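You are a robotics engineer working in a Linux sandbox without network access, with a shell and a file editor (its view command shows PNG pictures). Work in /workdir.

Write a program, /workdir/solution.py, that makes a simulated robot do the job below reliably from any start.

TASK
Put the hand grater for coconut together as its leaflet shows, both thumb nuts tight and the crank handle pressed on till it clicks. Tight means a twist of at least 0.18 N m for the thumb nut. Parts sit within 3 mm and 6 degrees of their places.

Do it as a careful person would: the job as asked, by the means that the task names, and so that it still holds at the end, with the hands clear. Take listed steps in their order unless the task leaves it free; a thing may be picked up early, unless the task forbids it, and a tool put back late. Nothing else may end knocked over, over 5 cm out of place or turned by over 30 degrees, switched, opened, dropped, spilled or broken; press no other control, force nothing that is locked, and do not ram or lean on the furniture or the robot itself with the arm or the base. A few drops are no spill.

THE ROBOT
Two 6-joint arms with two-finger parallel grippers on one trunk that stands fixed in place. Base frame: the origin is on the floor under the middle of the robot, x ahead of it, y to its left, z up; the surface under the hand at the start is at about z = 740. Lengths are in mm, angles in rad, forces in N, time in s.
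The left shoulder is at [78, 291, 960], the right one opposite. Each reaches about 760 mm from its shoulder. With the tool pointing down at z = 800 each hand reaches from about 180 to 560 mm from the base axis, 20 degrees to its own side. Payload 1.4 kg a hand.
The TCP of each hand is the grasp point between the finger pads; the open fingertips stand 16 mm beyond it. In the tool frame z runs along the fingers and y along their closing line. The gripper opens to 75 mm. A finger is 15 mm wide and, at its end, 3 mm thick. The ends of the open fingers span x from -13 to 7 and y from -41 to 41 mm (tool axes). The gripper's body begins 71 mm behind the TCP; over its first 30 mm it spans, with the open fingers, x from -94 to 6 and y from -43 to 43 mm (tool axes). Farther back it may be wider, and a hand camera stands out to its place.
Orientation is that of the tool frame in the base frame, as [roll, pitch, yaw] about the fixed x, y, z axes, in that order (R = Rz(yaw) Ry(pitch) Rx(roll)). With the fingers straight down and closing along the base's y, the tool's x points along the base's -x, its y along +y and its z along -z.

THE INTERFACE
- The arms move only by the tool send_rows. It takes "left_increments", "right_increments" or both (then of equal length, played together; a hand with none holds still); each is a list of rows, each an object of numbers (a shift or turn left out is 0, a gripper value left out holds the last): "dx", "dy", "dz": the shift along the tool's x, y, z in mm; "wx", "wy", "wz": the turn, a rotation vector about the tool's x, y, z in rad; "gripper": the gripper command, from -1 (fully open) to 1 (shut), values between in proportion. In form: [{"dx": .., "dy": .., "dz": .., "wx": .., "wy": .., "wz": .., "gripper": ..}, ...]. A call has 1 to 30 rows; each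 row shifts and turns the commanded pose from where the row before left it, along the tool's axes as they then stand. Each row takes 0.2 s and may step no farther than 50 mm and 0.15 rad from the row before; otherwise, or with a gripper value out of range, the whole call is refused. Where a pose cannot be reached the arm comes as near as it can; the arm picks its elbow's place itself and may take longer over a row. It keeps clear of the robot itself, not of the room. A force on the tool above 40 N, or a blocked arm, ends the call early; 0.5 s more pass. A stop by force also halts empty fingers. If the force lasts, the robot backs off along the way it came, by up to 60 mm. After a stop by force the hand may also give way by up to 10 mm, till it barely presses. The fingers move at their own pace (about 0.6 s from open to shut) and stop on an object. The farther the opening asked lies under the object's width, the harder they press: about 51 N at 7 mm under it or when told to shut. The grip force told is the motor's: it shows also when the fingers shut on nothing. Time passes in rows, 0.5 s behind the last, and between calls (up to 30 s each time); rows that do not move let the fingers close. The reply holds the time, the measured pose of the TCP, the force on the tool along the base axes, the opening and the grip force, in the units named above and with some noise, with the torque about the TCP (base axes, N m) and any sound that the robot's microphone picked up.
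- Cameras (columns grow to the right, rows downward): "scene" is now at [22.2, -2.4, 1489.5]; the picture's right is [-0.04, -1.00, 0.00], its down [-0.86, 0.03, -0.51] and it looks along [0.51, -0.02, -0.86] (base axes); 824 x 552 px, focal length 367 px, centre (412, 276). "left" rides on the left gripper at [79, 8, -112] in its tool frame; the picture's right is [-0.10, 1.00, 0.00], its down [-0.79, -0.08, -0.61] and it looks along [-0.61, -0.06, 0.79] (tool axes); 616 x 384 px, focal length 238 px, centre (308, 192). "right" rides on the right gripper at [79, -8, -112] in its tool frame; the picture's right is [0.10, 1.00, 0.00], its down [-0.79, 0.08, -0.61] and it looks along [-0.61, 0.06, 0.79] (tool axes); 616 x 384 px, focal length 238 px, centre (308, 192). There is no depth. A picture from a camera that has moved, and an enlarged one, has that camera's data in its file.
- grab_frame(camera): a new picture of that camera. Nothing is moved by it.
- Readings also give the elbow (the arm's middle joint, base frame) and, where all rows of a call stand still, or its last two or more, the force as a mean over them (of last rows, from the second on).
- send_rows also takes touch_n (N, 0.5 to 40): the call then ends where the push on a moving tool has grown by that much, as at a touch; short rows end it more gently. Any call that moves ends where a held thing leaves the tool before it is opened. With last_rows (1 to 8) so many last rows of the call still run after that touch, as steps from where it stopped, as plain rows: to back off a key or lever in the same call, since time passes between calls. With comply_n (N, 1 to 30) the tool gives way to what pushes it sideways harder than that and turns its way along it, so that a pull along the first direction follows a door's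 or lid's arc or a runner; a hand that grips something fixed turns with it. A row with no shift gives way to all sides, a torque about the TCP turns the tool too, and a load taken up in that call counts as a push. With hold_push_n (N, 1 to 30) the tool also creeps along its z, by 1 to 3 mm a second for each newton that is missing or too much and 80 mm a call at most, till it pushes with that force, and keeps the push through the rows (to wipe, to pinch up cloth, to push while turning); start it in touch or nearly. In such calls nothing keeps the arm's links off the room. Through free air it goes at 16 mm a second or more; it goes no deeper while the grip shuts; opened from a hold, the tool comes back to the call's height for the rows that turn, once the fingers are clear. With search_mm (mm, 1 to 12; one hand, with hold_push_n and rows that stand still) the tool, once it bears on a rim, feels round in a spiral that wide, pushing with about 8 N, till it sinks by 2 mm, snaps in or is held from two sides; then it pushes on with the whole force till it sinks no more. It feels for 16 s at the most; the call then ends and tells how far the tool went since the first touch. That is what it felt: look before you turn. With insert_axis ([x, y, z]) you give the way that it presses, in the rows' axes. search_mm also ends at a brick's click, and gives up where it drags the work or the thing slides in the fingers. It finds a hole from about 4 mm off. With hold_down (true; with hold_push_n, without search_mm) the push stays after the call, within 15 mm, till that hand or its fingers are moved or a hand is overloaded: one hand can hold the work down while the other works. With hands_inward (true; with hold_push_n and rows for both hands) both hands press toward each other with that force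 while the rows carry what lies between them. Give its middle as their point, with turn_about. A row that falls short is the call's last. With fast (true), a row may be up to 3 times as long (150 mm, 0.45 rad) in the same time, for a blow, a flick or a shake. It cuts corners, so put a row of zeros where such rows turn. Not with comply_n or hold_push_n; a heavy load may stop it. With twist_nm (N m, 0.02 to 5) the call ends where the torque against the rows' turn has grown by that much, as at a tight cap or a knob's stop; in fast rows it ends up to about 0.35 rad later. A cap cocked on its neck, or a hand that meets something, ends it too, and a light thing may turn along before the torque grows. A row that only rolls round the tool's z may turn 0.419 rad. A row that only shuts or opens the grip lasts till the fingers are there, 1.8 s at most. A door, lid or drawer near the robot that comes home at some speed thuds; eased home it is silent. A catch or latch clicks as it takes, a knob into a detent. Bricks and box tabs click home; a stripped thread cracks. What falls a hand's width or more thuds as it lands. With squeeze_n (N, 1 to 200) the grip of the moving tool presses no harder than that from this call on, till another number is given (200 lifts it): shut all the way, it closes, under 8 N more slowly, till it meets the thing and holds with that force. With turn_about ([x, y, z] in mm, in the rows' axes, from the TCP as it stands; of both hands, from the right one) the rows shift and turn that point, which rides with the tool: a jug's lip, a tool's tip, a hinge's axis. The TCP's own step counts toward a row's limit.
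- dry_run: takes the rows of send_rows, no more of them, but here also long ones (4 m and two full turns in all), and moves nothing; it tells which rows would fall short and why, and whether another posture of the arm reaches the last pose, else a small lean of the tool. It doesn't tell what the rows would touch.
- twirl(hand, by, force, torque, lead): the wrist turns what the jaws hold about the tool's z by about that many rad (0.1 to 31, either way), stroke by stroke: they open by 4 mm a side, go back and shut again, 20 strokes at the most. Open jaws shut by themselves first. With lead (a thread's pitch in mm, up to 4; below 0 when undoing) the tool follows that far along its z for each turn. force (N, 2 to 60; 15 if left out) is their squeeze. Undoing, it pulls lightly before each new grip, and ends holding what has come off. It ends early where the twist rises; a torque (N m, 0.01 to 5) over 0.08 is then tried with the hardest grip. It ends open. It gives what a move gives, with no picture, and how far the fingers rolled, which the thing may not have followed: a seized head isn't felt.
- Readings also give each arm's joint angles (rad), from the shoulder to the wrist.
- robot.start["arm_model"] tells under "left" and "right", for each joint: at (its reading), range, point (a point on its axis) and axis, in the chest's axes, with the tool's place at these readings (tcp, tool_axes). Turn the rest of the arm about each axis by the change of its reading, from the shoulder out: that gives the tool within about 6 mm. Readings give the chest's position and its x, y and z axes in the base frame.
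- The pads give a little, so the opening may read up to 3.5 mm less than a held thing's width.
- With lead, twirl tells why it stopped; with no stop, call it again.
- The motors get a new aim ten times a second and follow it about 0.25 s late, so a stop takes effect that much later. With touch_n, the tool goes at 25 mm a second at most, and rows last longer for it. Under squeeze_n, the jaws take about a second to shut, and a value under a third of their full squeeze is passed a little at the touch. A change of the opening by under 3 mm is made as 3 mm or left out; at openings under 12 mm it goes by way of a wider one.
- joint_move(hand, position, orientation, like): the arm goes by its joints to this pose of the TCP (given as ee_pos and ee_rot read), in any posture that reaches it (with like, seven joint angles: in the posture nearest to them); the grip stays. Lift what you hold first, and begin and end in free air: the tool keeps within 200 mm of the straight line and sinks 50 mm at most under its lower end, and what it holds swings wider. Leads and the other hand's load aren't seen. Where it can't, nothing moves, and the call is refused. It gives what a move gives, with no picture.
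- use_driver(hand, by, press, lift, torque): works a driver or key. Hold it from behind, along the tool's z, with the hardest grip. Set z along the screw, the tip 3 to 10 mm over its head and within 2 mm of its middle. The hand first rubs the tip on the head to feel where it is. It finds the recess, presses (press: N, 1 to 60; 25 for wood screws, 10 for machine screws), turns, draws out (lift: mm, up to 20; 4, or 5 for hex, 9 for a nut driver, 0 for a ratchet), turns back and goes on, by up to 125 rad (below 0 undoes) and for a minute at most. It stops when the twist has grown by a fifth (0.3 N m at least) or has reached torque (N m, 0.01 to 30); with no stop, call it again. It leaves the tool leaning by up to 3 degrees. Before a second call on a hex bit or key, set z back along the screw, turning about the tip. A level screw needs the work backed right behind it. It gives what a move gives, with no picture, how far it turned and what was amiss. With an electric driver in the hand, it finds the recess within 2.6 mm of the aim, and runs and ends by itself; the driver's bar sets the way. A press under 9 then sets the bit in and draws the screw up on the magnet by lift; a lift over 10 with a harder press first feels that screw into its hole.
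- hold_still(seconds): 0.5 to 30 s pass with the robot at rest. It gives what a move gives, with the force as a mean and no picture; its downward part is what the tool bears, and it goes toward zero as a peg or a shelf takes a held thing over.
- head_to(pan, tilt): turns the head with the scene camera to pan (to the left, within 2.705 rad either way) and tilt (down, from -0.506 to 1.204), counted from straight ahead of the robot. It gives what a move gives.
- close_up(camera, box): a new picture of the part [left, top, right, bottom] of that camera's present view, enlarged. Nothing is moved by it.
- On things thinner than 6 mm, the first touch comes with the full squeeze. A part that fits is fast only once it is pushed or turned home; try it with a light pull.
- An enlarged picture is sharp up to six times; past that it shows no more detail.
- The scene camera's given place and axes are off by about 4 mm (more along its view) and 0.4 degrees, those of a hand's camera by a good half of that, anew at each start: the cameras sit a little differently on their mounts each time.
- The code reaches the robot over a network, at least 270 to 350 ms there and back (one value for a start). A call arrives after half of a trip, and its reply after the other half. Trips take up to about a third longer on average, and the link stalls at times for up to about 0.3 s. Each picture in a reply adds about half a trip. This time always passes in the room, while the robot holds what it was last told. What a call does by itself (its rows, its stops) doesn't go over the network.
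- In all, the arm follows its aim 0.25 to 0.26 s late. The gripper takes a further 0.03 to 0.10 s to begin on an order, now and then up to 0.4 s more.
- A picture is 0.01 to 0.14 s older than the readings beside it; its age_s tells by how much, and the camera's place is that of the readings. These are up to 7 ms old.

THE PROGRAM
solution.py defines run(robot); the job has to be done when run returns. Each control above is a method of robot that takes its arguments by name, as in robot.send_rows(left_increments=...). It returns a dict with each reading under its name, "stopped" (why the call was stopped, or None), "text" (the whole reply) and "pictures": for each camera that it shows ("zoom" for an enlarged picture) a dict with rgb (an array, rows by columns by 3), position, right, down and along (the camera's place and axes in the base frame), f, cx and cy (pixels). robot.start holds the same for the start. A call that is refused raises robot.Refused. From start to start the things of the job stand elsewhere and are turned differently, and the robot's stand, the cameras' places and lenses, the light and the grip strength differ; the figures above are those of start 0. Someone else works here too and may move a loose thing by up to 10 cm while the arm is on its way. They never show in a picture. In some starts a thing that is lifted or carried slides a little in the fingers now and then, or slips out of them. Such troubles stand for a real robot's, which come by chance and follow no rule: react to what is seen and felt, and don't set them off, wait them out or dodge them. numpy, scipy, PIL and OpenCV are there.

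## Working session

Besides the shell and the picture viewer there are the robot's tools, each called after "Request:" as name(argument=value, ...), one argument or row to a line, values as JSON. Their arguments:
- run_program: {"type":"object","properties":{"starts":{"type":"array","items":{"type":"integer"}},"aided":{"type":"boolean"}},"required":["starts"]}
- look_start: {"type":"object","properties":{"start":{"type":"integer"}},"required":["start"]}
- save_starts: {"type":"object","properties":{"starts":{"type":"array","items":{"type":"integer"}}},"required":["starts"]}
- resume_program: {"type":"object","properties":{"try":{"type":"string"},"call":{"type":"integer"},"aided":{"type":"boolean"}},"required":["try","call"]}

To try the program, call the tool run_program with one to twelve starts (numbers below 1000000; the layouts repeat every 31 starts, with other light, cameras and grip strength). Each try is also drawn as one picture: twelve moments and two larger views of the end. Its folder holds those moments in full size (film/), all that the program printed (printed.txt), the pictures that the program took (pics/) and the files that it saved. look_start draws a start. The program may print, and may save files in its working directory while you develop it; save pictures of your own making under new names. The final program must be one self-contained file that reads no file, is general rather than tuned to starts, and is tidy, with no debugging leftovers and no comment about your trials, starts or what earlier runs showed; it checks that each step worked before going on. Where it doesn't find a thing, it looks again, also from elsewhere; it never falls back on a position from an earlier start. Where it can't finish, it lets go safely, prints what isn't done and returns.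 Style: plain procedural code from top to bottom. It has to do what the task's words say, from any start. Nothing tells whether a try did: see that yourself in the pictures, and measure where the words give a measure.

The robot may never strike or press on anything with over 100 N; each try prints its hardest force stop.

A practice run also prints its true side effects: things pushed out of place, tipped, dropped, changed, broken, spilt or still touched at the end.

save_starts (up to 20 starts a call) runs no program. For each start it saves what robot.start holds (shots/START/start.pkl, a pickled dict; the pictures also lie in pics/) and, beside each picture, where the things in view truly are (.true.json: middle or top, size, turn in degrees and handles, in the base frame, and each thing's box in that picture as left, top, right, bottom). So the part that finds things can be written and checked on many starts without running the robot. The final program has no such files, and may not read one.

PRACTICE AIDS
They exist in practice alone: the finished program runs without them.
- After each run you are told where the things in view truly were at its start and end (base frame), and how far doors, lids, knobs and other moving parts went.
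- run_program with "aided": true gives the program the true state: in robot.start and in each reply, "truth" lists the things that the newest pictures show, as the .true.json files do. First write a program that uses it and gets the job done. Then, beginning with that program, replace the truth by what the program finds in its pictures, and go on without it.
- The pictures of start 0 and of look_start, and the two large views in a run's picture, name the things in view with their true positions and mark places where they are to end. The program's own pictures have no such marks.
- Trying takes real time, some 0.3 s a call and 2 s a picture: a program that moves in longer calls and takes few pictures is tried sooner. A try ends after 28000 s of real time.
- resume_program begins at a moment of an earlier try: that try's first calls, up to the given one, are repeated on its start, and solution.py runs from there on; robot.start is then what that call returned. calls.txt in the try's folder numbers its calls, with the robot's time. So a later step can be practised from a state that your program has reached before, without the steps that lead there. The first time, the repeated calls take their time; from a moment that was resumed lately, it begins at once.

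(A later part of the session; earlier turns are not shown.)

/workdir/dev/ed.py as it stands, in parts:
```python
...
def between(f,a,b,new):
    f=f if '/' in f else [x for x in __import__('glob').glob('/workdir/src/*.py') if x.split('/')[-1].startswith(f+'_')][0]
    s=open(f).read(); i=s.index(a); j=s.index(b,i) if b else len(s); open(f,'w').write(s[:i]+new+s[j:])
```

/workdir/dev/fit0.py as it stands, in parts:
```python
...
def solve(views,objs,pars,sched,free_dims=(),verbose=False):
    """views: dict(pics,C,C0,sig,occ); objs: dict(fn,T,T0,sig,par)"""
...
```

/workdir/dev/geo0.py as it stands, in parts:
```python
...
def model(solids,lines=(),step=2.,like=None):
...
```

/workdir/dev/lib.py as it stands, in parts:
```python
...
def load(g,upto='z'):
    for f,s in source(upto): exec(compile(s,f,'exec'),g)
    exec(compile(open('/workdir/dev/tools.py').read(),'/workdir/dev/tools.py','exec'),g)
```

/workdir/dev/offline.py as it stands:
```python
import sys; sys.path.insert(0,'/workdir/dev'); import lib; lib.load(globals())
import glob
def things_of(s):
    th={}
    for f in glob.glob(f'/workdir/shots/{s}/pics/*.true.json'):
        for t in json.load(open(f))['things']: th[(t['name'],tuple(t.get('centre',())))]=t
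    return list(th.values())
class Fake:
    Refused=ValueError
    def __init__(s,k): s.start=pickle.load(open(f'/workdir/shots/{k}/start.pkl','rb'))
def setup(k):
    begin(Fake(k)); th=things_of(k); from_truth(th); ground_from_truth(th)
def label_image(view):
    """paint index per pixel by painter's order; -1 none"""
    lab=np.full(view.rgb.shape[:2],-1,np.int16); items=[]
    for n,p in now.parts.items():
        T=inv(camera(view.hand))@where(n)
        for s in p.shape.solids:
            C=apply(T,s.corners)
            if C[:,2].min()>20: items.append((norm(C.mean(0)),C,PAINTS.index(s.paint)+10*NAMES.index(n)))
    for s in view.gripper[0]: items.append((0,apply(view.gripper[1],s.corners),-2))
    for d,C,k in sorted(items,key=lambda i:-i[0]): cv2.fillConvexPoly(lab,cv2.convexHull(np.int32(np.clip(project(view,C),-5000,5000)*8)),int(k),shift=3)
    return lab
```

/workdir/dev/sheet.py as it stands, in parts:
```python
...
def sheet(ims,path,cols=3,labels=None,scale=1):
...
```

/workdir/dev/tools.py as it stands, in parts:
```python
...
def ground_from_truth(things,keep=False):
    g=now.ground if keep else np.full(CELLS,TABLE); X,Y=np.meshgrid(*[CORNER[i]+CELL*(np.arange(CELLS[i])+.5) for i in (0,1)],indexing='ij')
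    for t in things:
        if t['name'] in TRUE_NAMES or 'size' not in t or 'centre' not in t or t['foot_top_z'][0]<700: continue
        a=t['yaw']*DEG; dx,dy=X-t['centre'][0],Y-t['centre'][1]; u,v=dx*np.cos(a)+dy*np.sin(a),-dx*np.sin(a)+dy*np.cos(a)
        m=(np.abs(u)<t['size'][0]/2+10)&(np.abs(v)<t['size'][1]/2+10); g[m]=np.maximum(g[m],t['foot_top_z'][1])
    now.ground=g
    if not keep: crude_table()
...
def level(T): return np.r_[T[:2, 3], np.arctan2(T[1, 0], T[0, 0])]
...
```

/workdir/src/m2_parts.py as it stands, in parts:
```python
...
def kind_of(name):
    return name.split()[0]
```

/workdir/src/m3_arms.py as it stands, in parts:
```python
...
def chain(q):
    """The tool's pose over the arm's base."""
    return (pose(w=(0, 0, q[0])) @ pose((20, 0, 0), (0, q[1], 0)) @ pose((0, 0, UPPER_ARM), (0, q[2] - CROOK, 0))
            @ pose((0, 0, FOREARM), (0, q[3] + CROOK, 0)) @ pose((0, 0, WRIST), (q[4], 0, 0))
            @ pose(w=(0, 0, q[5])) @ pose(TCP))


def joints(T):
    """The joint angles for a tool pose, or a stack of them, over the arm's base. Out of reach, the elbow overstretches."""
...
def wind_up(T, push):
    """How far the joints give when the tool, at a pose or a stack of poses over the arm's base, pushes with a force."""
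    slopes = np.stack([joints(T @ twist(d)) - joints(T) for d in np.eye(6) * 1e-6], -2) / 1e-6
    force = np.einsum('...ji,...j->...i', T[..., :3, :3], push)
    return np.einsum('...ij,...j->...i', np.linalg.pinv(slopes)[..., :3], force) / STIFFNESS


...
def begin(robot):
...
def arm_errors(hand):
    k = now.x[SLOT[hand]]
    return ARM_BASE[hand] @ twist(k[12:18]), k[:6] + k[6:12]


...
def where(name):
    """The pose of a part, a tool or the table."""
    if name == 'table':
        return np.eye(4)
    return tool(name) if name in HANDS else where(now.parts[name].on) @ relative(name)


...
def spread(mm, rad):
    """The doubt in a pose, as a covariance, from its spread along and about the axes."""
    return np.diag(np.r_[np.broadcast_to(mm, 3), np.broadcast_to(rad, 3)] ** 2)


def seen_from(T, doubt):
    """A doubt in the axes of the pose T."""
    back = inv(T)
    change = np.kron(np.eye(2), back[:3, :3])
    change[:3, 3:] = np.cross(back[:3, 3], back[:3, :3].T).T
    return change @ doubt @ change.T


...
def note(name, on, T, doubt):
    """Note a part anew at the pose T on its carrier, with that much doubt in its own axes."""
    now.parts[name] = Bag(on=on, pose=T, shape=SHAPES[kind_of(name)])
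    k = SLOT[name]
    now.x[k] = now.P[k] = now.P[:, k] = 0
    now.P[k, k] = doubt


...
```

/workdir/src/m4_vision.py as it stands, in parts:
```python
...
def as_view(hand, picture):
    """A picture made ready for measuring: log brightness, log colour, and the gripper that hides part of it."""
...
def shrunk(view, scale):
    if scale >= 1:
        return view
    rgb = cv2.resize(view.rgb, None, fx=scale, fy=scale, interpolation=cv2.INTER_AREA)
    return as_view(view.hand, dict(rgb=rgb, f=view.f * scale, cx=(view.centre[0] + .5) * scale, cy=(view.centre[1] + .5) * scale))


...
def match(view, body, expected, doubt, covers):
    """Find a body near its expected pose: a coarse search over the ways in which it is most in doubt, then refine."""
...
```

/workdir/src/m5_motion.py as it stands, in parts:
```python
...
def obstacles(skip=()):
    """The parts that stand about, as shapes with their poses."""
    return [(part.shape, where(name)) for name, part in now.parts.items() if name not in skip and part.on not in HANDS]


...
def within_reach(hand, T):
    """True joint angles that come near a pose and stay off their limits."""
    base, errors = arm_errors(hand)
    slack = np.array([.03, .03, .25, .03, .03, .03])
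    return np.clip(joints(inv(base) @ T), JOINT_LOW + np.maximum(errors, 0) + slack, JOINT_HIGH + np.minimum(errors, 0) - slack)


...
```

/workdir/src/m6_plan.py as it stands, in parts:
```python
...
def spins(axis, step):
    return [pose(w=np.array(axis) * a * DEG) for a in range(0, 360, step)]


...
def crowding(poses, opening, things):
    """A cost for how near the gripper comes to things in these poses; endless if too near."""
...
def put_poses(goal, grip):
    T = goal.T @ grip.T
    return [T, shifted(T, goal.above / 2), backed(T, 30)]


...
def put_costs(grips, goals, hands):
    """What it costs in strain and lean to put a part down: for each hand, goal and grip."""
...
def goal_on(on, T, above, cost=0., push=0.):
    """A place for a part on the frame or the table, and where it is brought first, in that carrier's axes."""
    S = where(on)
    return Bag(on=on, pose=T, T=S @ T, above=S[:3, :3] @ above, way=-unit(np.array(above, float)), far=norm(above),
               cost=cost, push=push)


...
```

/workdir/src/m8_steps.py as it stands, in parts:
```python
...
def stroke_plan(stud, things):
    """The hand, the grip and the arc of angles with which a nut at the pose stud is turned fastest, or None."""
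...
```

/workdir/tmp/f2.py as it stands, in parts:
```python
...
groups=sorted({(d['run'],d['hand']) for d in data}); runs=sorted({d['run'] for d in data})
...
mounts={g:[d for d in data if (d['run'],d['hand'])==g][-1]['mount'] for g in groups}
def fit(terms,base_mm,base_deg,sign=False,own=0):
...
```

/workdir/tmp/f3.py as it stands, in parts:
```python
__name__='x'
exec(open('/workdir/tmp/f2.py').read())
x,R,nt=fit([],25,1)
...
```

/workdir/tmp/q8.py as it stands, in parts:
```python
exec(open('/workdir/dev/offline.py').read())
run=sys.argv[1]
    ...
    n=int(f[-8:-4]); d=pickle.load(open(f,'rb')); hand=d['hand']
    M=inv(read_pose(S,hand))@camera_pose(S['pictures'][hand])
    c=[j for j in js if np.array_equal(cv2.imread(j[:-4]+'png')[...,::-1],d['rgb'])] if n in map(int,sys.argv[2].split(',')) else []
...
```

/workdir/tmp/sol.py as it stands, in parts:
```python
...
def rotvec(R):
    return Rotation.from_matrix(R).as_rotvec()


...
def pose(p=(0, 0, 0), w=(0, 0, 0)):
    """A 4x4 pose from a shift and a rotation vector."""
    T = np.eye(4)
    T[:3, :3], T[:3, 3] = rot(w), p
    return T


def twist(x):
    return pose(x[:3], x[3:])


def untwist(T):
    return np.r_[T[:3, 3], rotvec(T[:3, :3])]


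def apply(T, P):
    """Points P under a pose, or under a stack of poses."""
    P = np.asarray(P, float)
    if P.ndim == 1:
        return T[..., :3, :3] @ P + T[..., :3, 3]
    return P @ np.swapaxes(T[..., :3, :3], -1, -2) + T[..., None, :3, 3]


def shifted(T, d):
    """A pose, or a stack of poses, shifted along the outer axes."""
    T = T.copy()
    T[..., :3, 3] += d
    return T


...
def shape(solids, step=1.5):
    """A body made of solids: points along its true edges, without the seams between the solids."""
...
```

View /workdir/tmp/a.png

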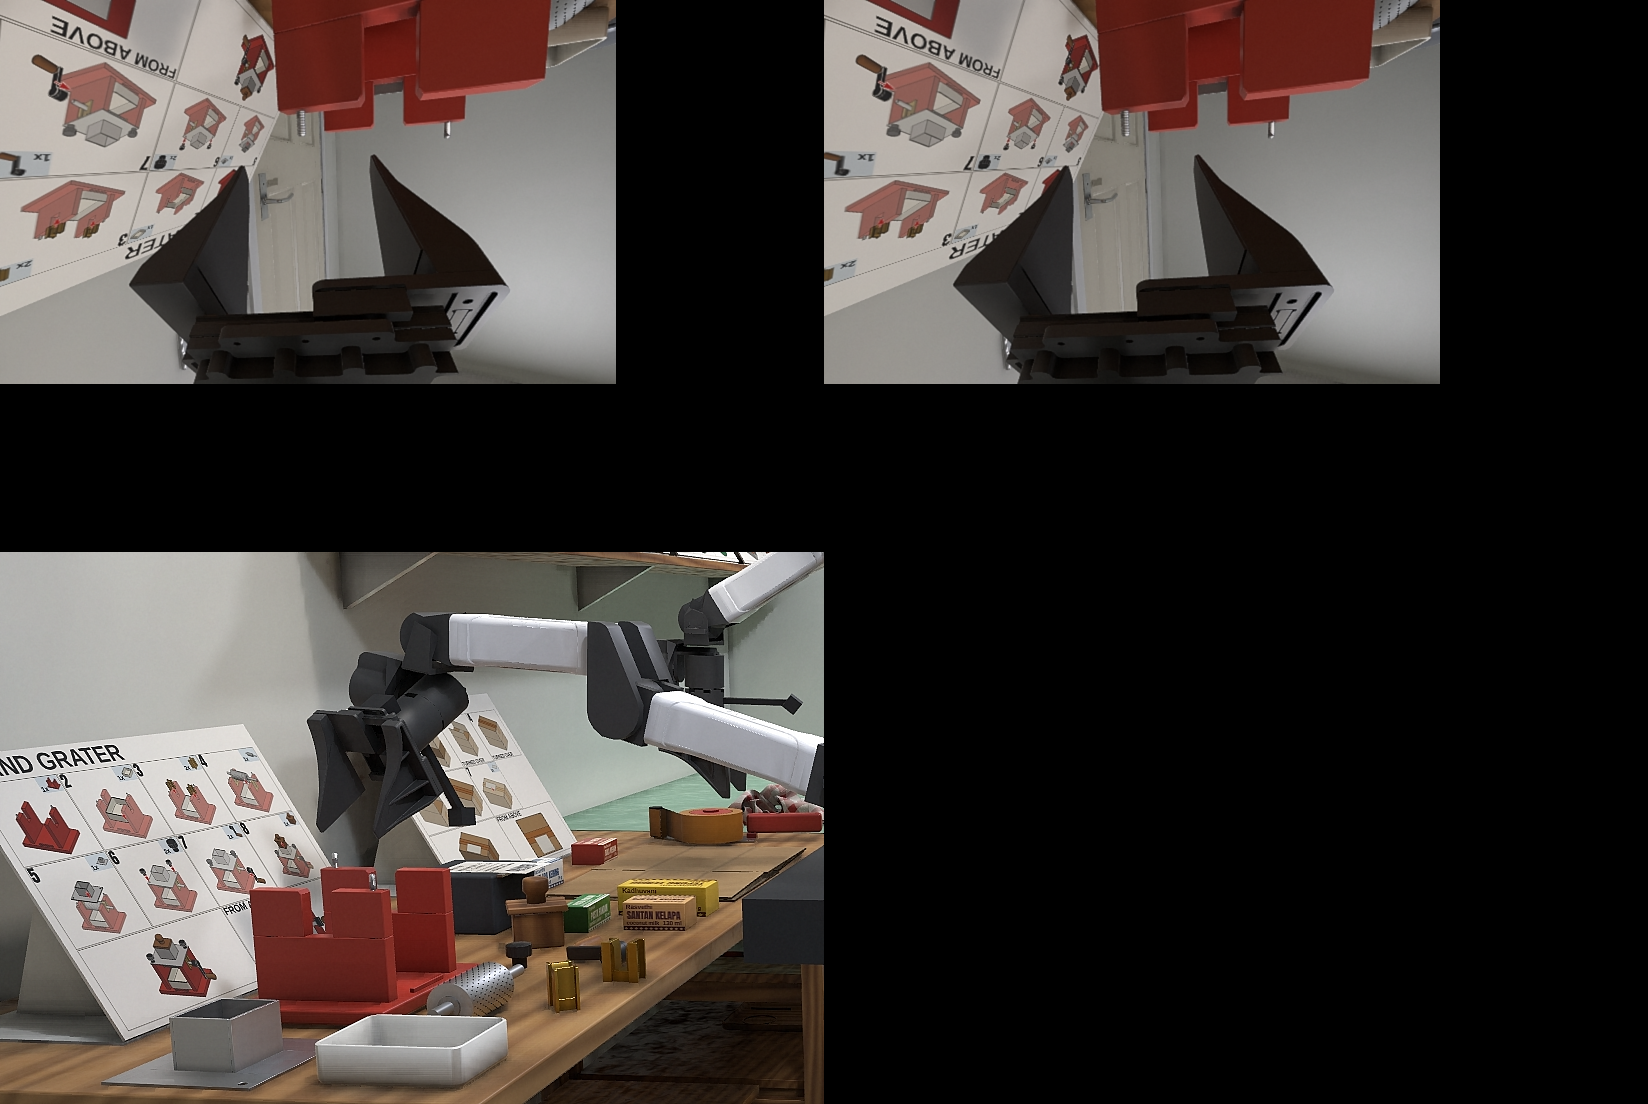

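```bash
cd /workdir; cat > tmp/f4.py <<'E'
__name__='x'
exec(open('/workdir/tmp/f2.py').read())
x,R,nt=fit([],25,1)
g=groups.index(('037_start12','left')); r=runs.index('037_start12'); k=x[g*18:][:18]; fr=x[len(groups)*18+3*r:][:3]
Ft=[e for e in data if e['run']=='037_start12'][0]['Ft']@pose((fr[0],fr[1],0),(0,0,fr[2])); M=mounts[('037_start12','left')]@twist(k[12:18])
S=pickle.load(open('shots/12/start.pkl','rb')); begin(Fake(12)); P=S['pictures']['left']
for f,q in (('down0',[-11.12,62.03,34.29,68.1,-59.98,-79.57]),('up1',[-11.07,36.23,44.61,67.88,-59.81,-79.33])):
    rgb=cv2.imread(f'runs/038_start12/{f}.png')[...,::-1].copy()
    v=as_view('left',dict(rgb=rgb,f=P['f'],cx=P['cx'],cy=P['cy']))
    C=ARM_BASE['left']@twist(k[6:12])@chain(np.array(q)*DEG+k[:6])@M
    T0=inv(C)@Ft; A=inv(pose(apply(inv(M),-TCP)))@T0
    m=match(shrunk(v,.4),SHAPES['frame'],T0,seen_from(A,spread(10,.04)),[v.gripper])
    if not m: continue
    m=match(v,SHAPES['frame'],m.T,seen_from(A,spread(2,.012)),[v.gripper])
    T=Ft@inv(m.T)@inv(M); Pp=C@inv(M)
    print(f,m.quality,T[:3,3],T[:3,3]-Pp[:3,3],rotvec(T[:3,:3]@Pp[:3,:3].T)/DEG)
E
python tmp/f4.py
```

```text
273
rms [0.78 0.71 0.92 0.22 0.15 0.25] max [4.25 2.66 2.76 1.83 0.55 2.54]
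  coef deg {}
down0 0.8075597817328735 [615.76 321.06 916.12] [-7.37  1.55 -3.64] [-0.04  0.16 -0.1 ]
```

```bash
cd /workdir; cat > tmp/f5.py <<'E'
__name__='x'
exec(open('/workdir/tmp/f2.py').read())
def fit2(model,sig_k,label):
    G=len(groups); nk=len(sig_k)+6; N=G*nk+3*len(runs)
    sig=np.r_[np.tile(np.r_[sig_k,[1]*3,[.2*DEG]*3],G),np.tile([.4,.4,.4*DEG],len(runs))]
    def res(p,d):
        k=p[:nk]; f=p[-3:]; M=mounts[(d['run'],d['hand'])]
        P=model(d,k[:-6])@M@twist(k[-6:])@inv(M)
        return untwist(inv(P)@d['Ft']@pose((f[0],f[1],0),(0,0,f[2]))@d['CF']@inv(M))/np.r_[[1]*3,[.25*DEG]*3]
    x=np.zeros(N)
    for it in range(3):
        A=np.diag(1/sig**2); b=-x/sig**2; R=[]
        for d in data:
            i=np.r_[groups.index((d['run'],d['hand']))*nk+np.arange(nk),G*nk+3*runs.index(d['run'])+np.arange(3)]; r=res(x[i],d); R.append(r)
            if it==2: continue
            J=np.array([(res(x[i]+e,d)-r)/1e-6 for e in np.eye(len(i))*1e-6]).T
            A[np.ix_(i,i)]+=J.T@J; b[i]-=J.T@r
        if it<2: x+=np.linalg.solve(A,b); ld=np.linalg.slogdet(A)[1]+2*np.log(sig).sum()
    R=np.array(R); ev=(R**2).sum()+((x/sig)**2).sum()+ld; R=R*np.r_[[1]*3,[.25]*3]
    print(label,'-2logL %.0f'%ev,'rms',np.sqrt((R**2).mean(0)),'max',np.abs(R).max(0),flush=True)
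    return x[:G*nk].reshape(G,nk)
def m_base(d,k): return ARM_BASE[d['hand']]@twist(k[6:12])@chain(d['q']+k[:6])
def m_tcp(d,k):
    T=chain(d['q']+k[:6]); T[:3,3]=chain(d['q']+np.r_[k[:3],0,0,0])[:3,3]; return ARM_BASE[d['hand']]@twist(k[6:12])@T
def m_rad(d,k):
    return ARM_BASE[d['hand']]@twist(k[6:12])@shifted(chain(d['q']+k[:6]),rot(UP*d['q'][0])@k[12:15])
def m_mix(d,k):
    T=chain(d['q']+k[:6]); T[:3,3]=chain(d['q']+np.r_[k[:3],k[12:15]])[:3,3]; return ARM_BASE[d['hand']]@twist(k[6:12])@T
def m_tool(d,k): return ARM_BASE[d['hand']]@twist(k[6:12])@chain(d['q']+k[:6])@pose(k[12:15])
J=[1*DEG]*3+[2.5*DEG]*3
if len(sys.argv)<2:
  fit2(m_base,J+[10]*3+[.5*DEG]*3,'base')
  fit2(m_tcp,J+[2]*3+[.5*DEG]*3,'tcp ')
  k=fit2(m_rad,J+[10]*3+[.5*DEG]*3+[10]*3,'rad '); print(k[:,:15]/np.r_[[DEG]*6,1,1,1,[DEG]*3,1,1,1])
  k=fit2(m_mix,J+[10]*3+[.5*DEG]*3+[2.5*DEG]*3,'mix '); print(k[:,:15]/np.r_[[DEG]*6,1,1,1,[DEG]*6])
  fit2(m_tool,J+[10]*3+[.5*DEG]*3+[10]*3,'tool')
E
python tmp/f5.py
```

```text
273
base -2logL 2266 rms [0.75 0.7  0.91 0.23 0.15 0.26] max [4.22 2.5  2.64 1.85 0.56 2.55]
tcp  -2logL 3627 rms [1.41 1.26 1.76 0.25 0.15 0.25] max [6.33 4.16 6.66 1.86 0.59 2.5 ]
rad  -2logL 2331 rms [0.72 0.68 0.87 0.22 0.15 0.26] max [4.26 2.82 2.72 1.85 0.57 2.54]
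[[ -0.03   0.07   0.29   3.6    0.39   0.42  11.97   0.72  -2.08   0.85  -0.82  -0.01   3.25   1.36  -2.28]
 [ -0.65   0.64  -0.33   0.33  -1.33   2.06  -1.67  -0.45   0.82  -0.36  -0.32  -0.16  -0.35  -0.56   0.83]
 [  0.36   0.15  -0.74  -2.69   2.59   1.55 -11.79   5.4    0.25   0.3    0.15   0.09  -1.82  -1.16   0.19]
 [ -0.08   0.16   0.51  -0.43  -0.7    0.67  -1.74  -3.07   0.41  -0.39  -0.37  -0.02   2.82  -0.2    0.4 ]
 [  0.26   1.5   -0.7    5.9    0.55  -1.79  20.83   4.21   0.64  -0.23  -0.63   0.06  -3.25  -3.65   0.45]
 [  0.19  -0.61  -0.36  -2.27   1.14  -0.02  -7.05   0.25  -1.21  -0.01  -0.17   0.05  -6.4    2.97  -1.19]
 [ -0.37   0.74  -0.45  -1.75   0.01  -1.88  -5.72   5.58   4.01   0.45   0.07  -0.09  -0.55   0.88   3.96]
 [ -0.73   0.65  -0.51   2.14  -3.32   2.94   5.98  -4.46  -0.73  -0.41  -0.28  -0.18  -1.57  -0.12  -0.79]
 [ -0.03   1.11  -0.64   3.04  -0.02   0.89  11.95  -1.47   0.11   0.36  -0.44  -0.01  -3.15   1.09   0.02]
 [ -0.68   0.87  -0.04  -1.08  -1.97  -1.3   -4.86  -1.57   0.49  -0.11  -0.6   -0.17  -1.46   1.61   0.54]
 [ -0.06   0.74  -0.54  -0.93   0.08   1.89  -2.41   2.5    0.98   0.23  -0.18  -0.02  -1.86  -2.58   0.98]
 [ -0.67   0.88  -0.78  -0.37  -2.99  -3.83  -3.48   1.79   1.79  -0.58  -0.12  -0.17  -4.39  -1.65   1.81]
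 [ -0.41   0.74  -0.29   1.29  -1.84  -1.39   5.08  -1.6   -0.1    0.35  -0.46  -0.1   -1.82   0.93  -0.14]
 [ -0.22   0.8   -1.39   0.12   0.21   2.17  -2.15  -1.13  -1.89   0.09  -0.31  -0.05  -4.29   2.53  -1.87]
 [  0.19   0.14   0.2    1.05  -0.73  -0.58   1.95  -1.22  -0.05   0.26  -0.25   0.05   0.92  -2.33  -0.06]
 [ -0.19   0.02  -0.13   1.37  -1.69  -3.08   6.54  -1.5   -0.69  -0.63   0.03  -0.05  -0.86   0.12  -0.7 ]]
mix  -2logL 2312 rms [0.71 0.69 0.75 0.22 0.15 0.26] max [3.86 2.63 2.87 1.77 0.57 2.56]
[[ -0.04   0.76   0.04   3.03   0.62   0.35  12.11  -3.66  -1.23   0.96  -0.89  -0.01   3.69  -1.47   0.12]
 [ -0.75   0.85  -0.58   0.38  -1.21   1.92  -0.74   0.06   2.12  -0.24  -0.29  -0.19   0.93  -1.5    1.93]
 [  0.26   0.12  -0.62  -2.73   2.63   1.43 -11.98   5.02   0.49   0.31   0.1    0.07  -2.34   2.51   1.21]
 [ -0.07   0.26   0.43  -0.57  -0.71   0.69   1.23  -1.67   2.1   -0.43  -0.31  -0.02  -0.24  -0.68   0.81]
 [  0.2    1.46  -0.59   5.85   0.59  -1.8   19.35   3.07   1.24  -0.19  -0.65   0.05   6.13   1.35  -1.79]
 [  0.13  -0.44  -0.36  -2.5    1.17  -0.03  -2.62   1.43   0.47  -0.    -0.12   0.03   0.49  -0.41   0.08]
 [ -0.43   0.63  -0.6   -1.41  -0.1   -1.92  -2.92   4.02   6.38   0.34   0.08  -0.11  -0.57  -0.33  -0.87]
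 [ -0.73   0.68  -0.38   2.01  -3.28   2.93   6.59  -4.5   -1.11  -0.36  -0.35  -0.18   2.58  -3.33   2.37]
 [  0.     1.04  -0.45   2.97  -0.06   0.99  12.38  -1.43   0.19   0.29  -0.48   0.     3.72  -0.19   0.13]
 [ -0.64   0.84   0.06  -1.13  -1.93  -1.3   -4.97  -1.09   1.12  -0.07  -0.63  -0.16  -0.78  -2.26  -0.74]
 [ -0.23   0.83  -0.5   -0.99   0.01   1.74  -1.97   1.14   2.08   0.15  -0.25  -0.06  -0.28  -0.08   1.04]
 [ -0.63   0.5    0.13  -0.81  -2.82  -3.92  -0.59   2.6    5.55  -0.37  -0.16  -0.16   0.6   -2.55  -2.55]
 [ -0.41   0.76  -0.16   1.21  -1.85  -1.4    5.66  -2.01   0.14   0.3   -0.53  -0.1    1.8   -2.15  -1.  ]
 [ -0.16   0.51  -0.49  -0.46   0.18   2.25  -2.83   0.17  -1.85   0.1   -0.41  -0.04   0.38   0.09   2.14]
 [  0.17   0.13   0.34   0.91  -0.71  -0.62   2.26  -2.42   0.74   0.28  -0.26   0.04   1.    -0.16  -0.13]
 [ -0.15   0.06  -0.1    1.32  -1.72  -3.03   6.53  -1.21  -1.19  -0.64  -0.    -0.04   1.57  -1.5   -2.45]]
tool -2logL 2430 rms [0.74 0.69 0.91 0.23 0.15 0.26] max [4.29 2.5  2.63 1.84 0.56 2.56]
```

```bash
cd /workdir
cat > tmp/l1.py <<'E'
exec(open('/workdir/dev/offline.py').read())
import matplotlib; matplotlib.use('Agg')
E
cat > tmp/l1.py <<'E'
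exec(open('/workdir/dev/offline.py').read())
ims=[]
for k in range(20):
    setup(k); F=where('frame')
    st=[apply(F@S,(60,55,0)) for S in HALF_TURNS]
    d=[min(norm(p[:2]-ARM_BASE[h][:2,3]) for h in HANDS) for p in st]
    print(k,np.round(level(F)*(1,1,1/DEG)),'studs',np.round(sorted(d)),'centre',round(min(norm(F[:2,3]-ARM_BASE[h][:2,3]) for h in HANDS)))
    s=.3; im=np.full((int(900*s),int(1300*s),3),255,np.uint8); cy=F[1,3]*.6
    px=lambda P:np.int32(np.c_[(650-(P[:,1]-cy))*s,(900-P[:,0])*s])
    for t in things_of(k):
        if t['name'] in TRUE_NAMES or 'size' not in t or 'centre' not in t or t['foot_top_z'][0]<700: continue
        T=pose(t['centre'],(0,0,t['yaw']*DEG)); a,b=t['size'][0]/2,t['size'][1]/2
        cv2.fillConvexPoly(im,px(apply(T,[(a,b,0),(-a,b,0),(-a,-b,0),(a,-b,0)])),(170,170,170))
    col=dict(frame=(220,40,40),pan=(120,200,220),block=(220,180,0),roller=(90,90,200),hopper=(100,160,100),nut=(0,0,0),crank=(200,0,200),pusher=(150,90,30))
    for n,p in now.parts.items(): cv2.fillConvexPoly(im,cv2.convexHull(px(apply(where(n),p.shape.corners))),col[kind_of(n)])
    for p in st: cv2.circle(im,tuple(map(int,px(p[None])[0])),3,(255,255,255),-1)
    cv2.line(im,*[tuple(map(int,u)) for u in px(apply(F,[(-100,0,0),(100,0,0)]))],(255,255,255))
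    for h in HANDS:
        c=tuple(map(int,px(ARM_BASE[h][None,:3,3])[0])); cv2.circle(im,c,4,(0,0,255),-1); cv2.circle(im,c,int(590*s),(0,0,255),1)
    cv2.putText(im,str(k),(5,20),0,.7,(0,0,0),2); im[-1]=im[:,-1]=0; ims.append(im)
sheet(ims,'tmp/a.png',4)
E
python tmp/l1.py
```

```text
0 [530. -22.  92.] studs [490. 571.] centre 546
1 [503.  27. -85.] studs [441. 572.] centre 520
2 [545.  36. 175.] studs [509. 590.] centre 552
3 [ 599. -131.   79.] studs [551. 590.] centre 565
4 [ 551. -235.  -90.] studs [454. 546.] centre 495
5 [534.  -2. -98.] studs [488. 569.] centre 560
6 [547.  63. -87.] studs [465. 619.] centre 542
7 [627.  98. -39.] studs [528. 678.] centre 602
8 [573.  10. -90.] studs [513. 621.] centre 589
9 [ 494.  -94. -100.] studs [477. 497.] centre 480
10 [480. 383. -48.] studs [351. 507.] centre 428
11 [555.  57. -92.] studs [478. 622.] centre 551
12 [573. 410. -90.] studs [489. 570.] centre 525
13 [546. -24. -91.] studs [506. 581.] centre 559
14 [482. 214. -94.] studs [372. 496.] centre 431
15 [556.  45. -88.] studs [481. 623.] centre 558
16 [501. 196. -89.] studs [388. 523.] centre 453
17 [ 458.  -70. -100.] studs [463. 470.] centre 460
18 [523. 260. -90.] studs [408. 528.] centre 465
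19 [550. -76.  82.] studs [531. 559.] centre 539
```

View /workdir/tmp/a.png

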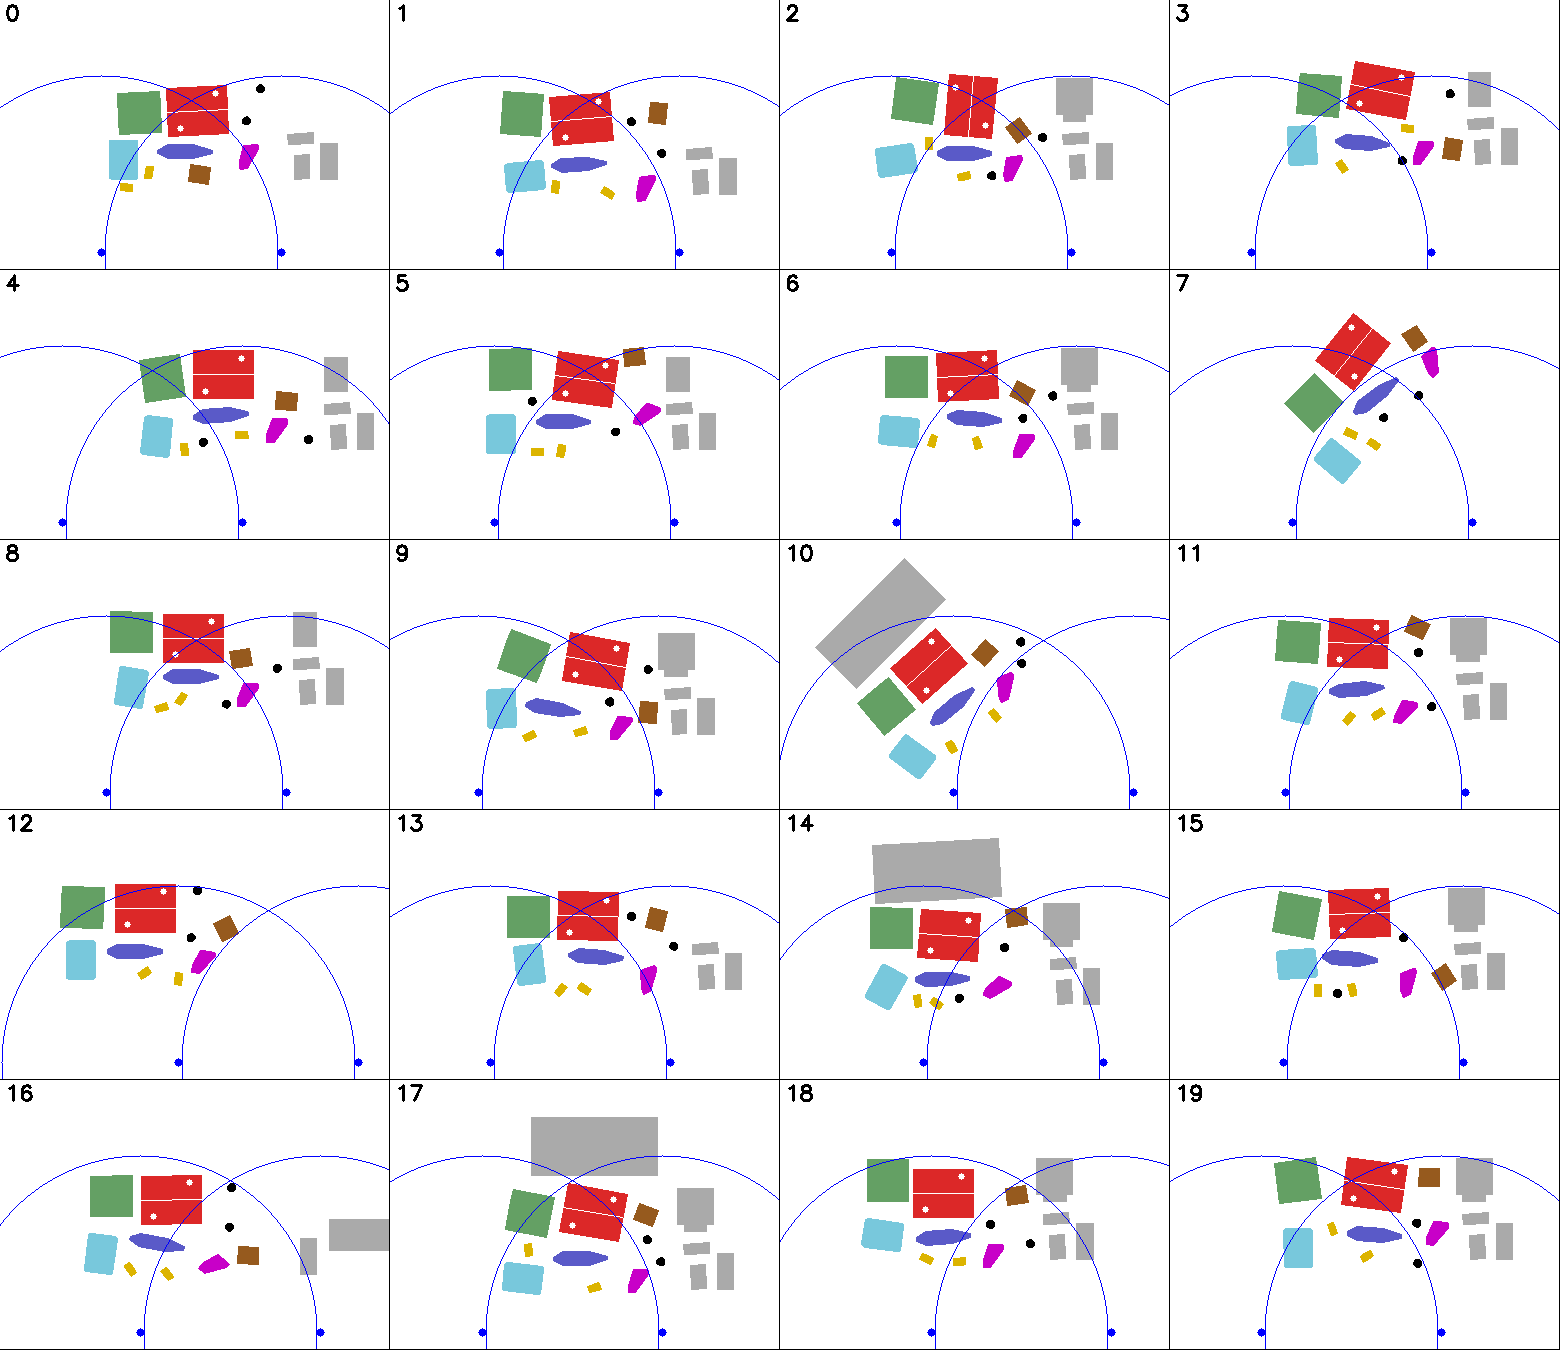

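```bash
cd /workdir; python - <<'E'
import sys; sys.path.insert(0,'dev'); from ed import *
between('m3','def joint_room','def where','''def least_bend(hand, turn):
    """An arm near its full stretch is unsteady. The shift of its base counts toward the stretch."""
    x, y = now.x[SLOT[hand]][12:14]
    return CROOK + 2 * np.arccos((505 - np.maximum(x * np.cos(turn) + y * np.sin(turn), -6)) / (UPPER_ARM + FOREARM))


def joint_room(hand, T, push=None):
    """How far the joints stay from their limits (rad) at a true tool pose, or at each of a stack of them."""
    base, errors = arm_errors(hand)
    true = joints(inv(base) @ T) + (0 if push is None else wind_up(inv(base) @ T, push))
    room = np.minimum(true - errors - JOINT_LOW, JOINT_HIGH - true + errors)
    room[..., 2] = np.minimum(room[..., 2], (true[..., 2] - least_bend(hand, true[..., 0])) / 2 + .04)
    return room.min(-1)


''')
between('m5','def within_reach','def route','''def within_reach(hand, T):
    """True joint angles that come near a pose and stay off their limits."""
    base, errors = arm_errors(hand)
    true = joints(inv(base) @ T)
    true[2] = max(true[2], least_bend(hand, true[0]))
    return np.clip(true, JOINT_LOW + np.maximum(errors, 0) + .03, JOINT_HIGH + np.minimum(errors, 0) - .03)


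''')
E
cat > tmp/l2.py <<'E'
exec(open('/workdir/dev/offline.py').read())
def say(*a): pass
setup(0); now.ground[:]=TABLE; P=now.parts
for s in (0,15):
  for h in HANDS: now.x[SLOT[h].start+12]=s; now.x[SLOT[h].start+3]=s/3.6*DEG
  for y in (0,120,300):
    out=f's={s} y={y}: '
    for x in (560,520,480,450,420,390):
        now.parts={}
        note('frame','table',pose((x,y,740),(0,0,np.pi/2)),spread(.1,.001)); note('hopper','frame',pose((0,0,128)),spread(.1,.001))
        F=where('frame'); res=[]
        for S in HALF_TURNS:
            st=F@S@pose((60,55,NUT_TIGHT)); d=min(norm(st[:2,3]-ARM_BASE[h][:2,3]) for h in HANDS)
            p=stroke_plan(st,obstacles())
            goals=[goal_on('frame',S@pose((60,55,NUT_LOOSE))@t,UP*30) for t in spins(UP,15)]; G=GRIPS['nut']; c=put_costs(G,goals,HANDS)
            tilt=None
            for i in np.argsort(c,axis=None)[:400]:
                h,k,g=np.unravel_index(i,c.shape)
                if np.isfinite(c[h,k,g]) and np.isfinite(crowding(put_poses(goals[k],G[g]),36,obstacles())): tilt=round(np.arccos(-G[g].T[2,2])/DEG); break
            res.append((round(d),f'{round(d)}:put{tilt} '+(f'str{round(np.arccos(-p.grip.T[2,2])/DEG)}/{p.first-p.last}' if p else 'FAIL')))
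        out+=f'\n    x={x} '+' | '.join(r for _,r in sorted(res))
    print(out,flush=True)
E
python tmp/l2.py
```

```text
s=0 y=0: 
    x=560 506:put30 str30/140 | 605:put45 str70/60
    x=520 471:put15 str30/150 | 568:put45 str60/65
    x=480 437:put15 str30/150 | 532:put30 str50/70
    x=450 412:put15 str30/150 | 506:put30 str50/80
    x=420 388:put0 str30/150 | 479:put15 str10/115
    x=390 365:put0 str10/150 | 454:put15 str10/150
s=0 y=120: 
    x=560 461:put15 str30/150 | 605:put45 str70/55
    x=520 422:put15 str30/150 | 568:put45 str70/65
    x=480 384:put0 str30/150 | 532:put30 str30/75
    x=450 356:put0 str30/150 | 506:put30 str20/95
    x=420 328:put0 str30/150 | 479:put15 str10/140
    x=390 300:put0 str30/150 | 454:put15 str10/150
s=0 y=300: 
    x=560 449:put15 str30/140 | 558:put45 str40/40
    x=520 409:put15 str30/150 | 518:put30 str30/65
    x=480 370:put0 str30/150 | 479:put15 str10/145
    x=450 340:put0 str30/150 | 449:put15 str10/150
    x=420 311:put0 str30/145 | 419:put15 str0/150
    x=390 281:put0 str30/145 | 390:put0 str0/150
s=15 y=0: 
    x=560 506:put30 str40/145 | 605:put45 str70/60
    x=520 471:put15 str30/150 | 568:put45 str60/65
    x=480 437:put0 str30/150 | 532:put30 str50/70
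    x=450 412:put0 str30/150 | 506:put30 str50/80
    x=420 388:put0 str10/150 | 479:put30 str10/95
    x=390 365:put0 str10/150 | 454:put15 str10/150
s=15 y=120: 
    x=560 461:put15 str30/150 | 605:put45 str70/55
    x=520 422:put0 str30/150 | 568:put45 str70/65
    x=480 384:put0 str30/150 | 532:put30 str30/75
    x=450 356:put0 str30/150 | 506:put30 str20/95
    x=420 328:put0 str30/150 | 479:put30 str20/110
    x=390 300:put0 str30/150 | 454:put15 str10/150
s=15 y=300: 
    x=560 449:put15 str30/150 | 558:put45 str40/40
    x=520 409:put0 str30/150 | 518:put30 str30/65
    x=480 370:put0 str30/150 | 479:put15 str10/110
    x=450 340:put0 str30/150 | 449:put15 str10/150
    x=420 311:put0 str30/145 | 419:put0 str0/150
    x=390 281:put0 str30/145 | 390:put0 str0/150
```

```bash
cd /workdir; for s in 0 1 3 5 8 9 12; do echo "== $s"; awk '/PLAN nut/{p=1} /STROKES|TROUBLE/{p=0} p' runs/037_start$s/dbg.txt | grep -E "PLAN|advance" | sed -E 's/ +/ /g; s/\[ /[/g' | cut -d' ' -f2-11 | cut -c1-70 | head -9 | paste -sd'|' | cut -c1-420; done; grep -n "TROUBLE\|PLAN hop" runs/037_start6/dbg.txt | cut -c1-160 | head -5; grep -A14 "PLAN hop" runs/037_start6/dbg.txt | grep look | cut -c1-200 | head -8
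```

```text
== 0
PLAN nut 1 right 1.3 [-1.22 -1.22 20. -1.01 2.44|advance 0 1 [0.92 -0.19 6.02] [-0.4 -0.2 0.13]|advance 0 2 [1.56 -1.66 -0.75] [-0.55 -0.23 0.26]|PLAN nut 2 right 2.29 [-1.73 0. 20. 0. 2.62|advance 0 1 [0.82 -1.02 -0.01] [-0.56 -0.42 0.03]
== 1
PLAN nut 1 right 1.45 [-0.87 1.5 20. 1.33 2.31|advance 0 1 [0.98 -1.06 -0.34] [-0.54 -0.13 0.06]|PLAN nut 2 right 2.14 [-1.5 0.87 20. 0.68 2.54|advance 0 1 [0.74 -1.69 -0.04] [-0.36 -0.52 -0.3 ]
== 3
PLAN nut 1 right 1.45 [-0.87 1.5 20. 1.33 2.31|advance 0 1 [0.03 -1.16 5.86] [-0.63 -0.1 0.05]|advance 0 2 [0.51 -1.51 5.59] [-0.59 -0.38 -0.05]|advance 0 3 [0.57 -1.97 5.53] [-0.8 -0.49 -0.02]|advance 0 1 [0.62 -0.49 5.45] [-0.57 -0.44 0.02]|advance 0 2 [0.85 -0.79 5.44] [-0.45 -0.57 0. ]|advance 0 3 [0.96 -0.91 5.37] [-0.33 -0.33 -0.05]|advance 0 1 [0.27 -0.65 5.26] [-0.4 -0.43 0.03]|advance 0 2 [0.37 -0.96 5.22] [
== 5
PLAN nut 1 left 0.76 [-1. -1.73 21. 1.57 -2.72|advance 0 1 [-0.42 -1.34 1.17] [-0.3 -0.05 0.85]|PLAN nut 2 right 2.59 [-1.22 0.71 19.59 0.61 2.29|advance 0 1 [1.22 -1.3 8.34] [-0.81 -0.78 0.25]|advance 0 2 [1.25 -1.67 8.38] [-0.65 -1.04 0.17]|advance 0 3 [1.05 -1.74 8.43] [-0.69 -0.75 0.32]|advance 0 1 [1.35 -2.15 8.32] [-0.88 -0.84 0.16]|advance 0 2 [1.32 -2.31 8.33] [-0.96 -0.79 0. ]|advance 0 3 [1.59 -2.6 8.42] [-
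== 8
PLAN nut 1 left 1.01 [-1.37 -1.37 21.52 1.11 -2.68|advance 0 1 [-0.02 -0.49 -0.54] [-0.22 0.22 0.03]|PLAN nut 2 right 3.0 [-0.37 1.37 19.59 1.49 1.94|advance 0 1 [0.02 -1.1 9.2 ] [-0.58 -0.34 -0.31]|advance 0 2 [0.52 -2.39 8.98] [-0.65 -0.12 0.65]|advance 0 3 [5.49 -1.03 -2.33] [-0.24 -0.39 0.7 ]
== 9
PLAN nut 1 right 0.88 [-0. -1.93 21.52 2.08 -2.08|advance 0 1 [0.19 0.73 6.67] [-1.14 0.18 0.16]|advance 0 2 [0.21 0.32 6.5 ] [-0.96 0.07 0.15]|advance 0 3 [-0.02 0.11 -0.7 ] [-0.93 0.33 0.07]|PLAN nut 2 right 1.15 [-1.87 -0.5 20.48 -0.38 2.86|advance 0 1 [1.05 -0.96 -0.55] [-0.15 -0.29 -0.03]
== 12
PLAN nut 1 left 1.27 [-1.67 0.45 20. 0.34 2.6|advance 0 1 [0.56 -0.65 -0.22] [-0.38 -0.09 0.26]|PLAN nut 2 left 1.46 [-0.45 -1.67 20. -1.64 2.14|advance 0 1 [-0.3 -1.19 5.71] [-0.41 0.2 0.08]|advance 0 2 [-0.77 -1.61 -0.49] [-0.15 0.26 0.1 ]
142:[108|179] TROUBLE block 1 the left camera does not find the block 1
368:[277|479] PLAN hopper left 1.46 [-1.73  0.   37.   -0.   -2.62 -0.  ] [  0.   0. 128.   0.   0.   0.]
394:[298|520] TROUBLE hopper the left camera does not find the frame
400:[303|531] PLAN hopper left 0.9 [-1.13  0.15 36.42 -0.   -2.62 -0.01] [  0.   0. 128.   0.   0.   0.]
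405:[307|543] TROUBLE hopper the left camera does not find the frame
[280|488] look left ('hopper',) ok=True f=552 1.1s corr 2.6mm 0.19deg fra 14/86/100/0.6 hop 641/76/85/1.4
[282|491] look left ('hopper',) ok=True f=447 1.2s corr 1.0mm 0.26deg fra 14/87/100/0.6 hop 683/74/82/1.5
[284|494] look left ('hopper',) ok=True f=418 1.2s corr 1.1mm 0.25deg hop 627/73/79/1.3
[286|498] look left ('hopper',) ok=True f=426 1.2s corr 1.6mm 0.32deg hop 651/72/79/1.6
[288|501] look left ('hopper',) ok=True f=380 1.1s corr 0.5mm 0.25deg hop 641/68/76/1.9
[307|543] look left ('hopper', 'frame') ok=False f=374 1.6s corr 1.1mm 0.32deg hop 601/71/94/1.1 pan 18/64/83/0.4 rol 83/76/82/0.5
[310|547] look left ('hopper',) ok=True f=374 1.5s corr 0.8mm 0.17deg hop 600/71/95/0.2 pan 16/69/75/0.7 rol 80/78/66/0.4
[312|554] look left ('frame',) ok=True f=447 1.4s corr 1.4mm 0.38deg fra 382/74/99/0.5 hop 335/80/82/1.8 pan 69/72/74/0.4 rol 155/79/78/0.6 pus 61/68/100/1.1 blo2 104/68/72/0.6 blo1 166/69/69/0.7
```

```bash
cd /workdir; for s in 0 1 3 5 8 9 12; do echo "== $s"; awk '/PLAN hopper/{p=1} /DONE hopper/{p=0} p' runs/037_start$s/dbg.txt | grep -E "PLAN|'frame'\) ok|advance|seated" | sed -E 's/ +/ /g; s/\[ /[/g; s/look .*deg//' | cut -c1-90 | head -8 | paste -sd'|' | cut -c1-600; done;  ls runs/037_start6/ov | grep -E "029|030" | grep pkl | tr '\n' ' '
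```

```text
== 0
[281|480] PLAN hopper left 1.87 [0. 1.53 34.71 1.82 1.82 -0.66] [0. 0. 128. 0. 0. 0.]|[298|514]  fra 38/65/68/1.2 hop 509/82/88/2.2 rol 29/77/7/3.9! nut2 16/80/94/1.6|[300|517]  fra 21/81/95/0.8 hop 511/81/85/0.3 rol 24/74/0/2.3! nut2 19/81/84/0.4|[302|520]  fra 20/81/95/0.6 hop 509/82/85/0.1 rol 37/73/0/2.7! nut2 18/85/89/0.6|[304|523]  fra 21/84/95/0.4 hop 509/82/87/0.1 nut2 18/85/83/0.8|[306|527]  fra 55/71/100/1.6 hop 503/81/84/0.1 pan 17/49/53/0.2! nut2 33/82/100/1.5|[306|527] advance 9.0 0 [0.35 1.08 4.19] [0.42 -0.05 0.39]|[308|530]  fra 49/77/100/1.7 hop 501/82/82/0.1 pan 18/57/50/0.5!
== 1
[268|470] PLAN hopper left 1.35 [-1.53 0. 34.71 0. 2.44 0. ] [0. 0. 128. 0. 0. 3.14]|[284|502]  fra 70/80/89/0.7 hop 566/73/97/1.2 pan 13/82/100/1.4 rol 18/69/89/1.0 cra 45/76|[286|505]  fra 33/73/88/0.2 hop 491/76/94/0.5 cra 53/73/98/0.7 blo1 24/67/58/0.7|[288|509]  fra 86/75/95/0.7 hop 481/77/96/0.4 cra 58/73/98/1.3 blo1 28/72/36/0.9|[288|509] advance 10.0 0 [-0.23 0.56 8.72] [0.06 -0.12 -0.1 ]|[290|512]  fra 48/77/100/0.4 hop 479/76/95/0.3 cra 68/70/97/0.6 blo1 54/70/72/0.4|[290|512] advance 0 1.5 [0.78 0.31 1.16] [-0.06 -0.04 -0.1 ]|[294|517]  fra 52/77/98/0.8 hop 495/70/96/0.7 cra 90/76/9
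== 3
[268|445] PLAN hopper right 3.41 [0. 1.29 34.47 1.7 1.7 -0.79] [0. 0. 128. 0. 0. 0.]|[286|481]  fra 89/75/90/0.7 hop 419/80/100/0.5 rol 54/76/83/1.2 blo1 27/74/33/0.7 blo2 19/|[288|485]  fra 82/78/89/0.3 hop 421/81/100/0.2 rol 40/77/90/0.9 blo1 20/81/55/0.6 blo2 18/|[290|489]  fra 90/65/92/0.7 hop 414/83/100/0.3 rol 57/83/56/1.3 blo1 17/80/82/0.7 blo2 17/|[290|489] advance 10.0 0 [-0.42 0.79 11.52] [-0.1 0.21 0.09]|[292|493]  fra 83/77/100/1.2 hop 408/83/100/0.2 pan 31/46/45/1.2! rol 48/84/52/0.8 blo1 20|[292|493] advance 0 1.5 [-0.12 1.19 0.46] [0.09 -0.08 0.14]|[296|498]  fra 52/70/100/0.8 h
== 5
[227|371] PLAN hopper left 1.71 [0. 1.53 34.71 1.82 1.82 -0.66] [0. 0. 128. 0. 0. 0.]|[243|402]  fra 15/85/100/0.6 hop 477/81/90/0.2 rol 23/85/0/0.3! pus 20/61/100/0.6|[245|405]  fra 15/77/93/0.6 hop 475/80/85/0.1 rol 23/84/0/0.4! pus 19/65/79/0.2|[247|408]  fra 15/79/100/0.6 hop 476/80/86/0.1 rol 17/83/0/0.7! pus 14/67/79/0.5|[249|412]  fra 15/80/100/0.2 hop 478/80/86/0.1 rol 19/84/0/0.7! pus 18/70/83/0.1|[249|412] advance 10.0 0 [-0.42 -1.4 19.53] [-0.94 -0.06 0.14]|[251|416]  fra 14/79/100/1.1 hop 475/80/85/0.1 rol 22/83/0/0.2! pus 19/68/79/0.6|[251|416] advance 10.0 2.5 [-0.23 -1.18 18.86]
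== 8
[195|330] PLAN hopper left 2.03 [0. 1.53 34.71 1.82 1.82 -0.66] [0. 0. 128. 0. 0. 0.]|[211|360]  fra 41/83/95/0.5 hop 582/80/93/0.6 pan 23/51/91/0.5! rol 50/83/18/1.1! blo2 15/|[213|363]  fra 43/80/93/0.3 hop 517/83/85/0.5 pan 22/55/91/0.6! rol 39/85/21/0.8!|[215|366]  fra 44/81/98/0.3 hop 516/82/85/0.3 pan 19/47/84/0.2! rol 39/83/21/1.0!|[217|370]  fra 57/76/96/0.9 hop 512/82/87/0.1 pan 24/40/79/0.6!|[217|370] advance 10.0 0 [-0.52 0.05 11.36] [-0.18 0.25 0.28]|[219|374]  fra 56/76/100/0.5 hop 506/82/85/0.2 pan 24/55/75/0.6!|[219|374] advance 0 1.5 [-0.89 0.63 0.56] [0.25 0.3 -0.24]
== 9
[203|336] PLAN hopper left 2.16 [0. 1.53 34.71 1.82 1.82 -0.66] [0. 0. 128. 0. 0. 0.]|[218|366]  fra 61/82/97/0.8 hop 579/80/85/0.4 pan 24/66/83/1.2 rol 52/85/6/1.0! blo2 19/70|[220|369]  fra 45/82/91/0.4 hop 511/82/68/0.2 rol 47/85/0/0.6! blo2 15/81/0/0.3! nut2 22/8|[222|372]  fra 50/84/98/0.4 hop 509/82/66/0.2 pan 17/42/71/0.7! rol 44/85/0/0.7! blo2 16/7|[224|376]  fra 51/83/94/0.5 hop 511/82/69/0.1 pan 14/59/79/0.5 rol 44/85/2/0.9! blo2 15/78|[226|379]  fra 52/83/96/0.2 hop 509/82/63/0.1 pan 16/48/69/0.5! rol 44/85/0/0.7! blo2 15/8|[228|382]  fra 79/76/94/0.7 hop 500/82/63/0.1 pan 30/57/63/
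== 12
[206|331] PLAN hopper left 1.73 [0. 1.53 34.71 1.82 1.82 -0.66] [0. 0. 128. 0. 0. 0.]|[222|362]  fra 23/79/100/1.0 hop 521/82/96/0.3 rol 39/85/62/2.8|[224|365]  fra 23/77/91/0.9 hop 519/82/89/0.1 rol 42/86/67/1.7|[226|369]  fra 21/76/95/0.4 hop 524/82/87/0.1 rol 45/85/56/0.6|[228|372]  fra 23/72/96/0.6 hop 524/82/88/0.1 rol 33/85/82/1.5 blo1 17/76/18/0.7!|[228|372] advance 9.0 0 [2.26 -4.44 18.67] [-1.25 -0.66 0.08]|[230|376]  fra 23/75/96/1.6 hop 524/82/87/0.0 rol 35/86/83/1.3 blo1 14/85/0/0.4!|[230|376] advance 9.0 2.5 [1.86 -3.99 17.54] [-1.2 -1.01 -0.27]
0290.pkl 0295.pkl 0298.pkl 0301.pkl 0303.pkl 0307.pkl 
```

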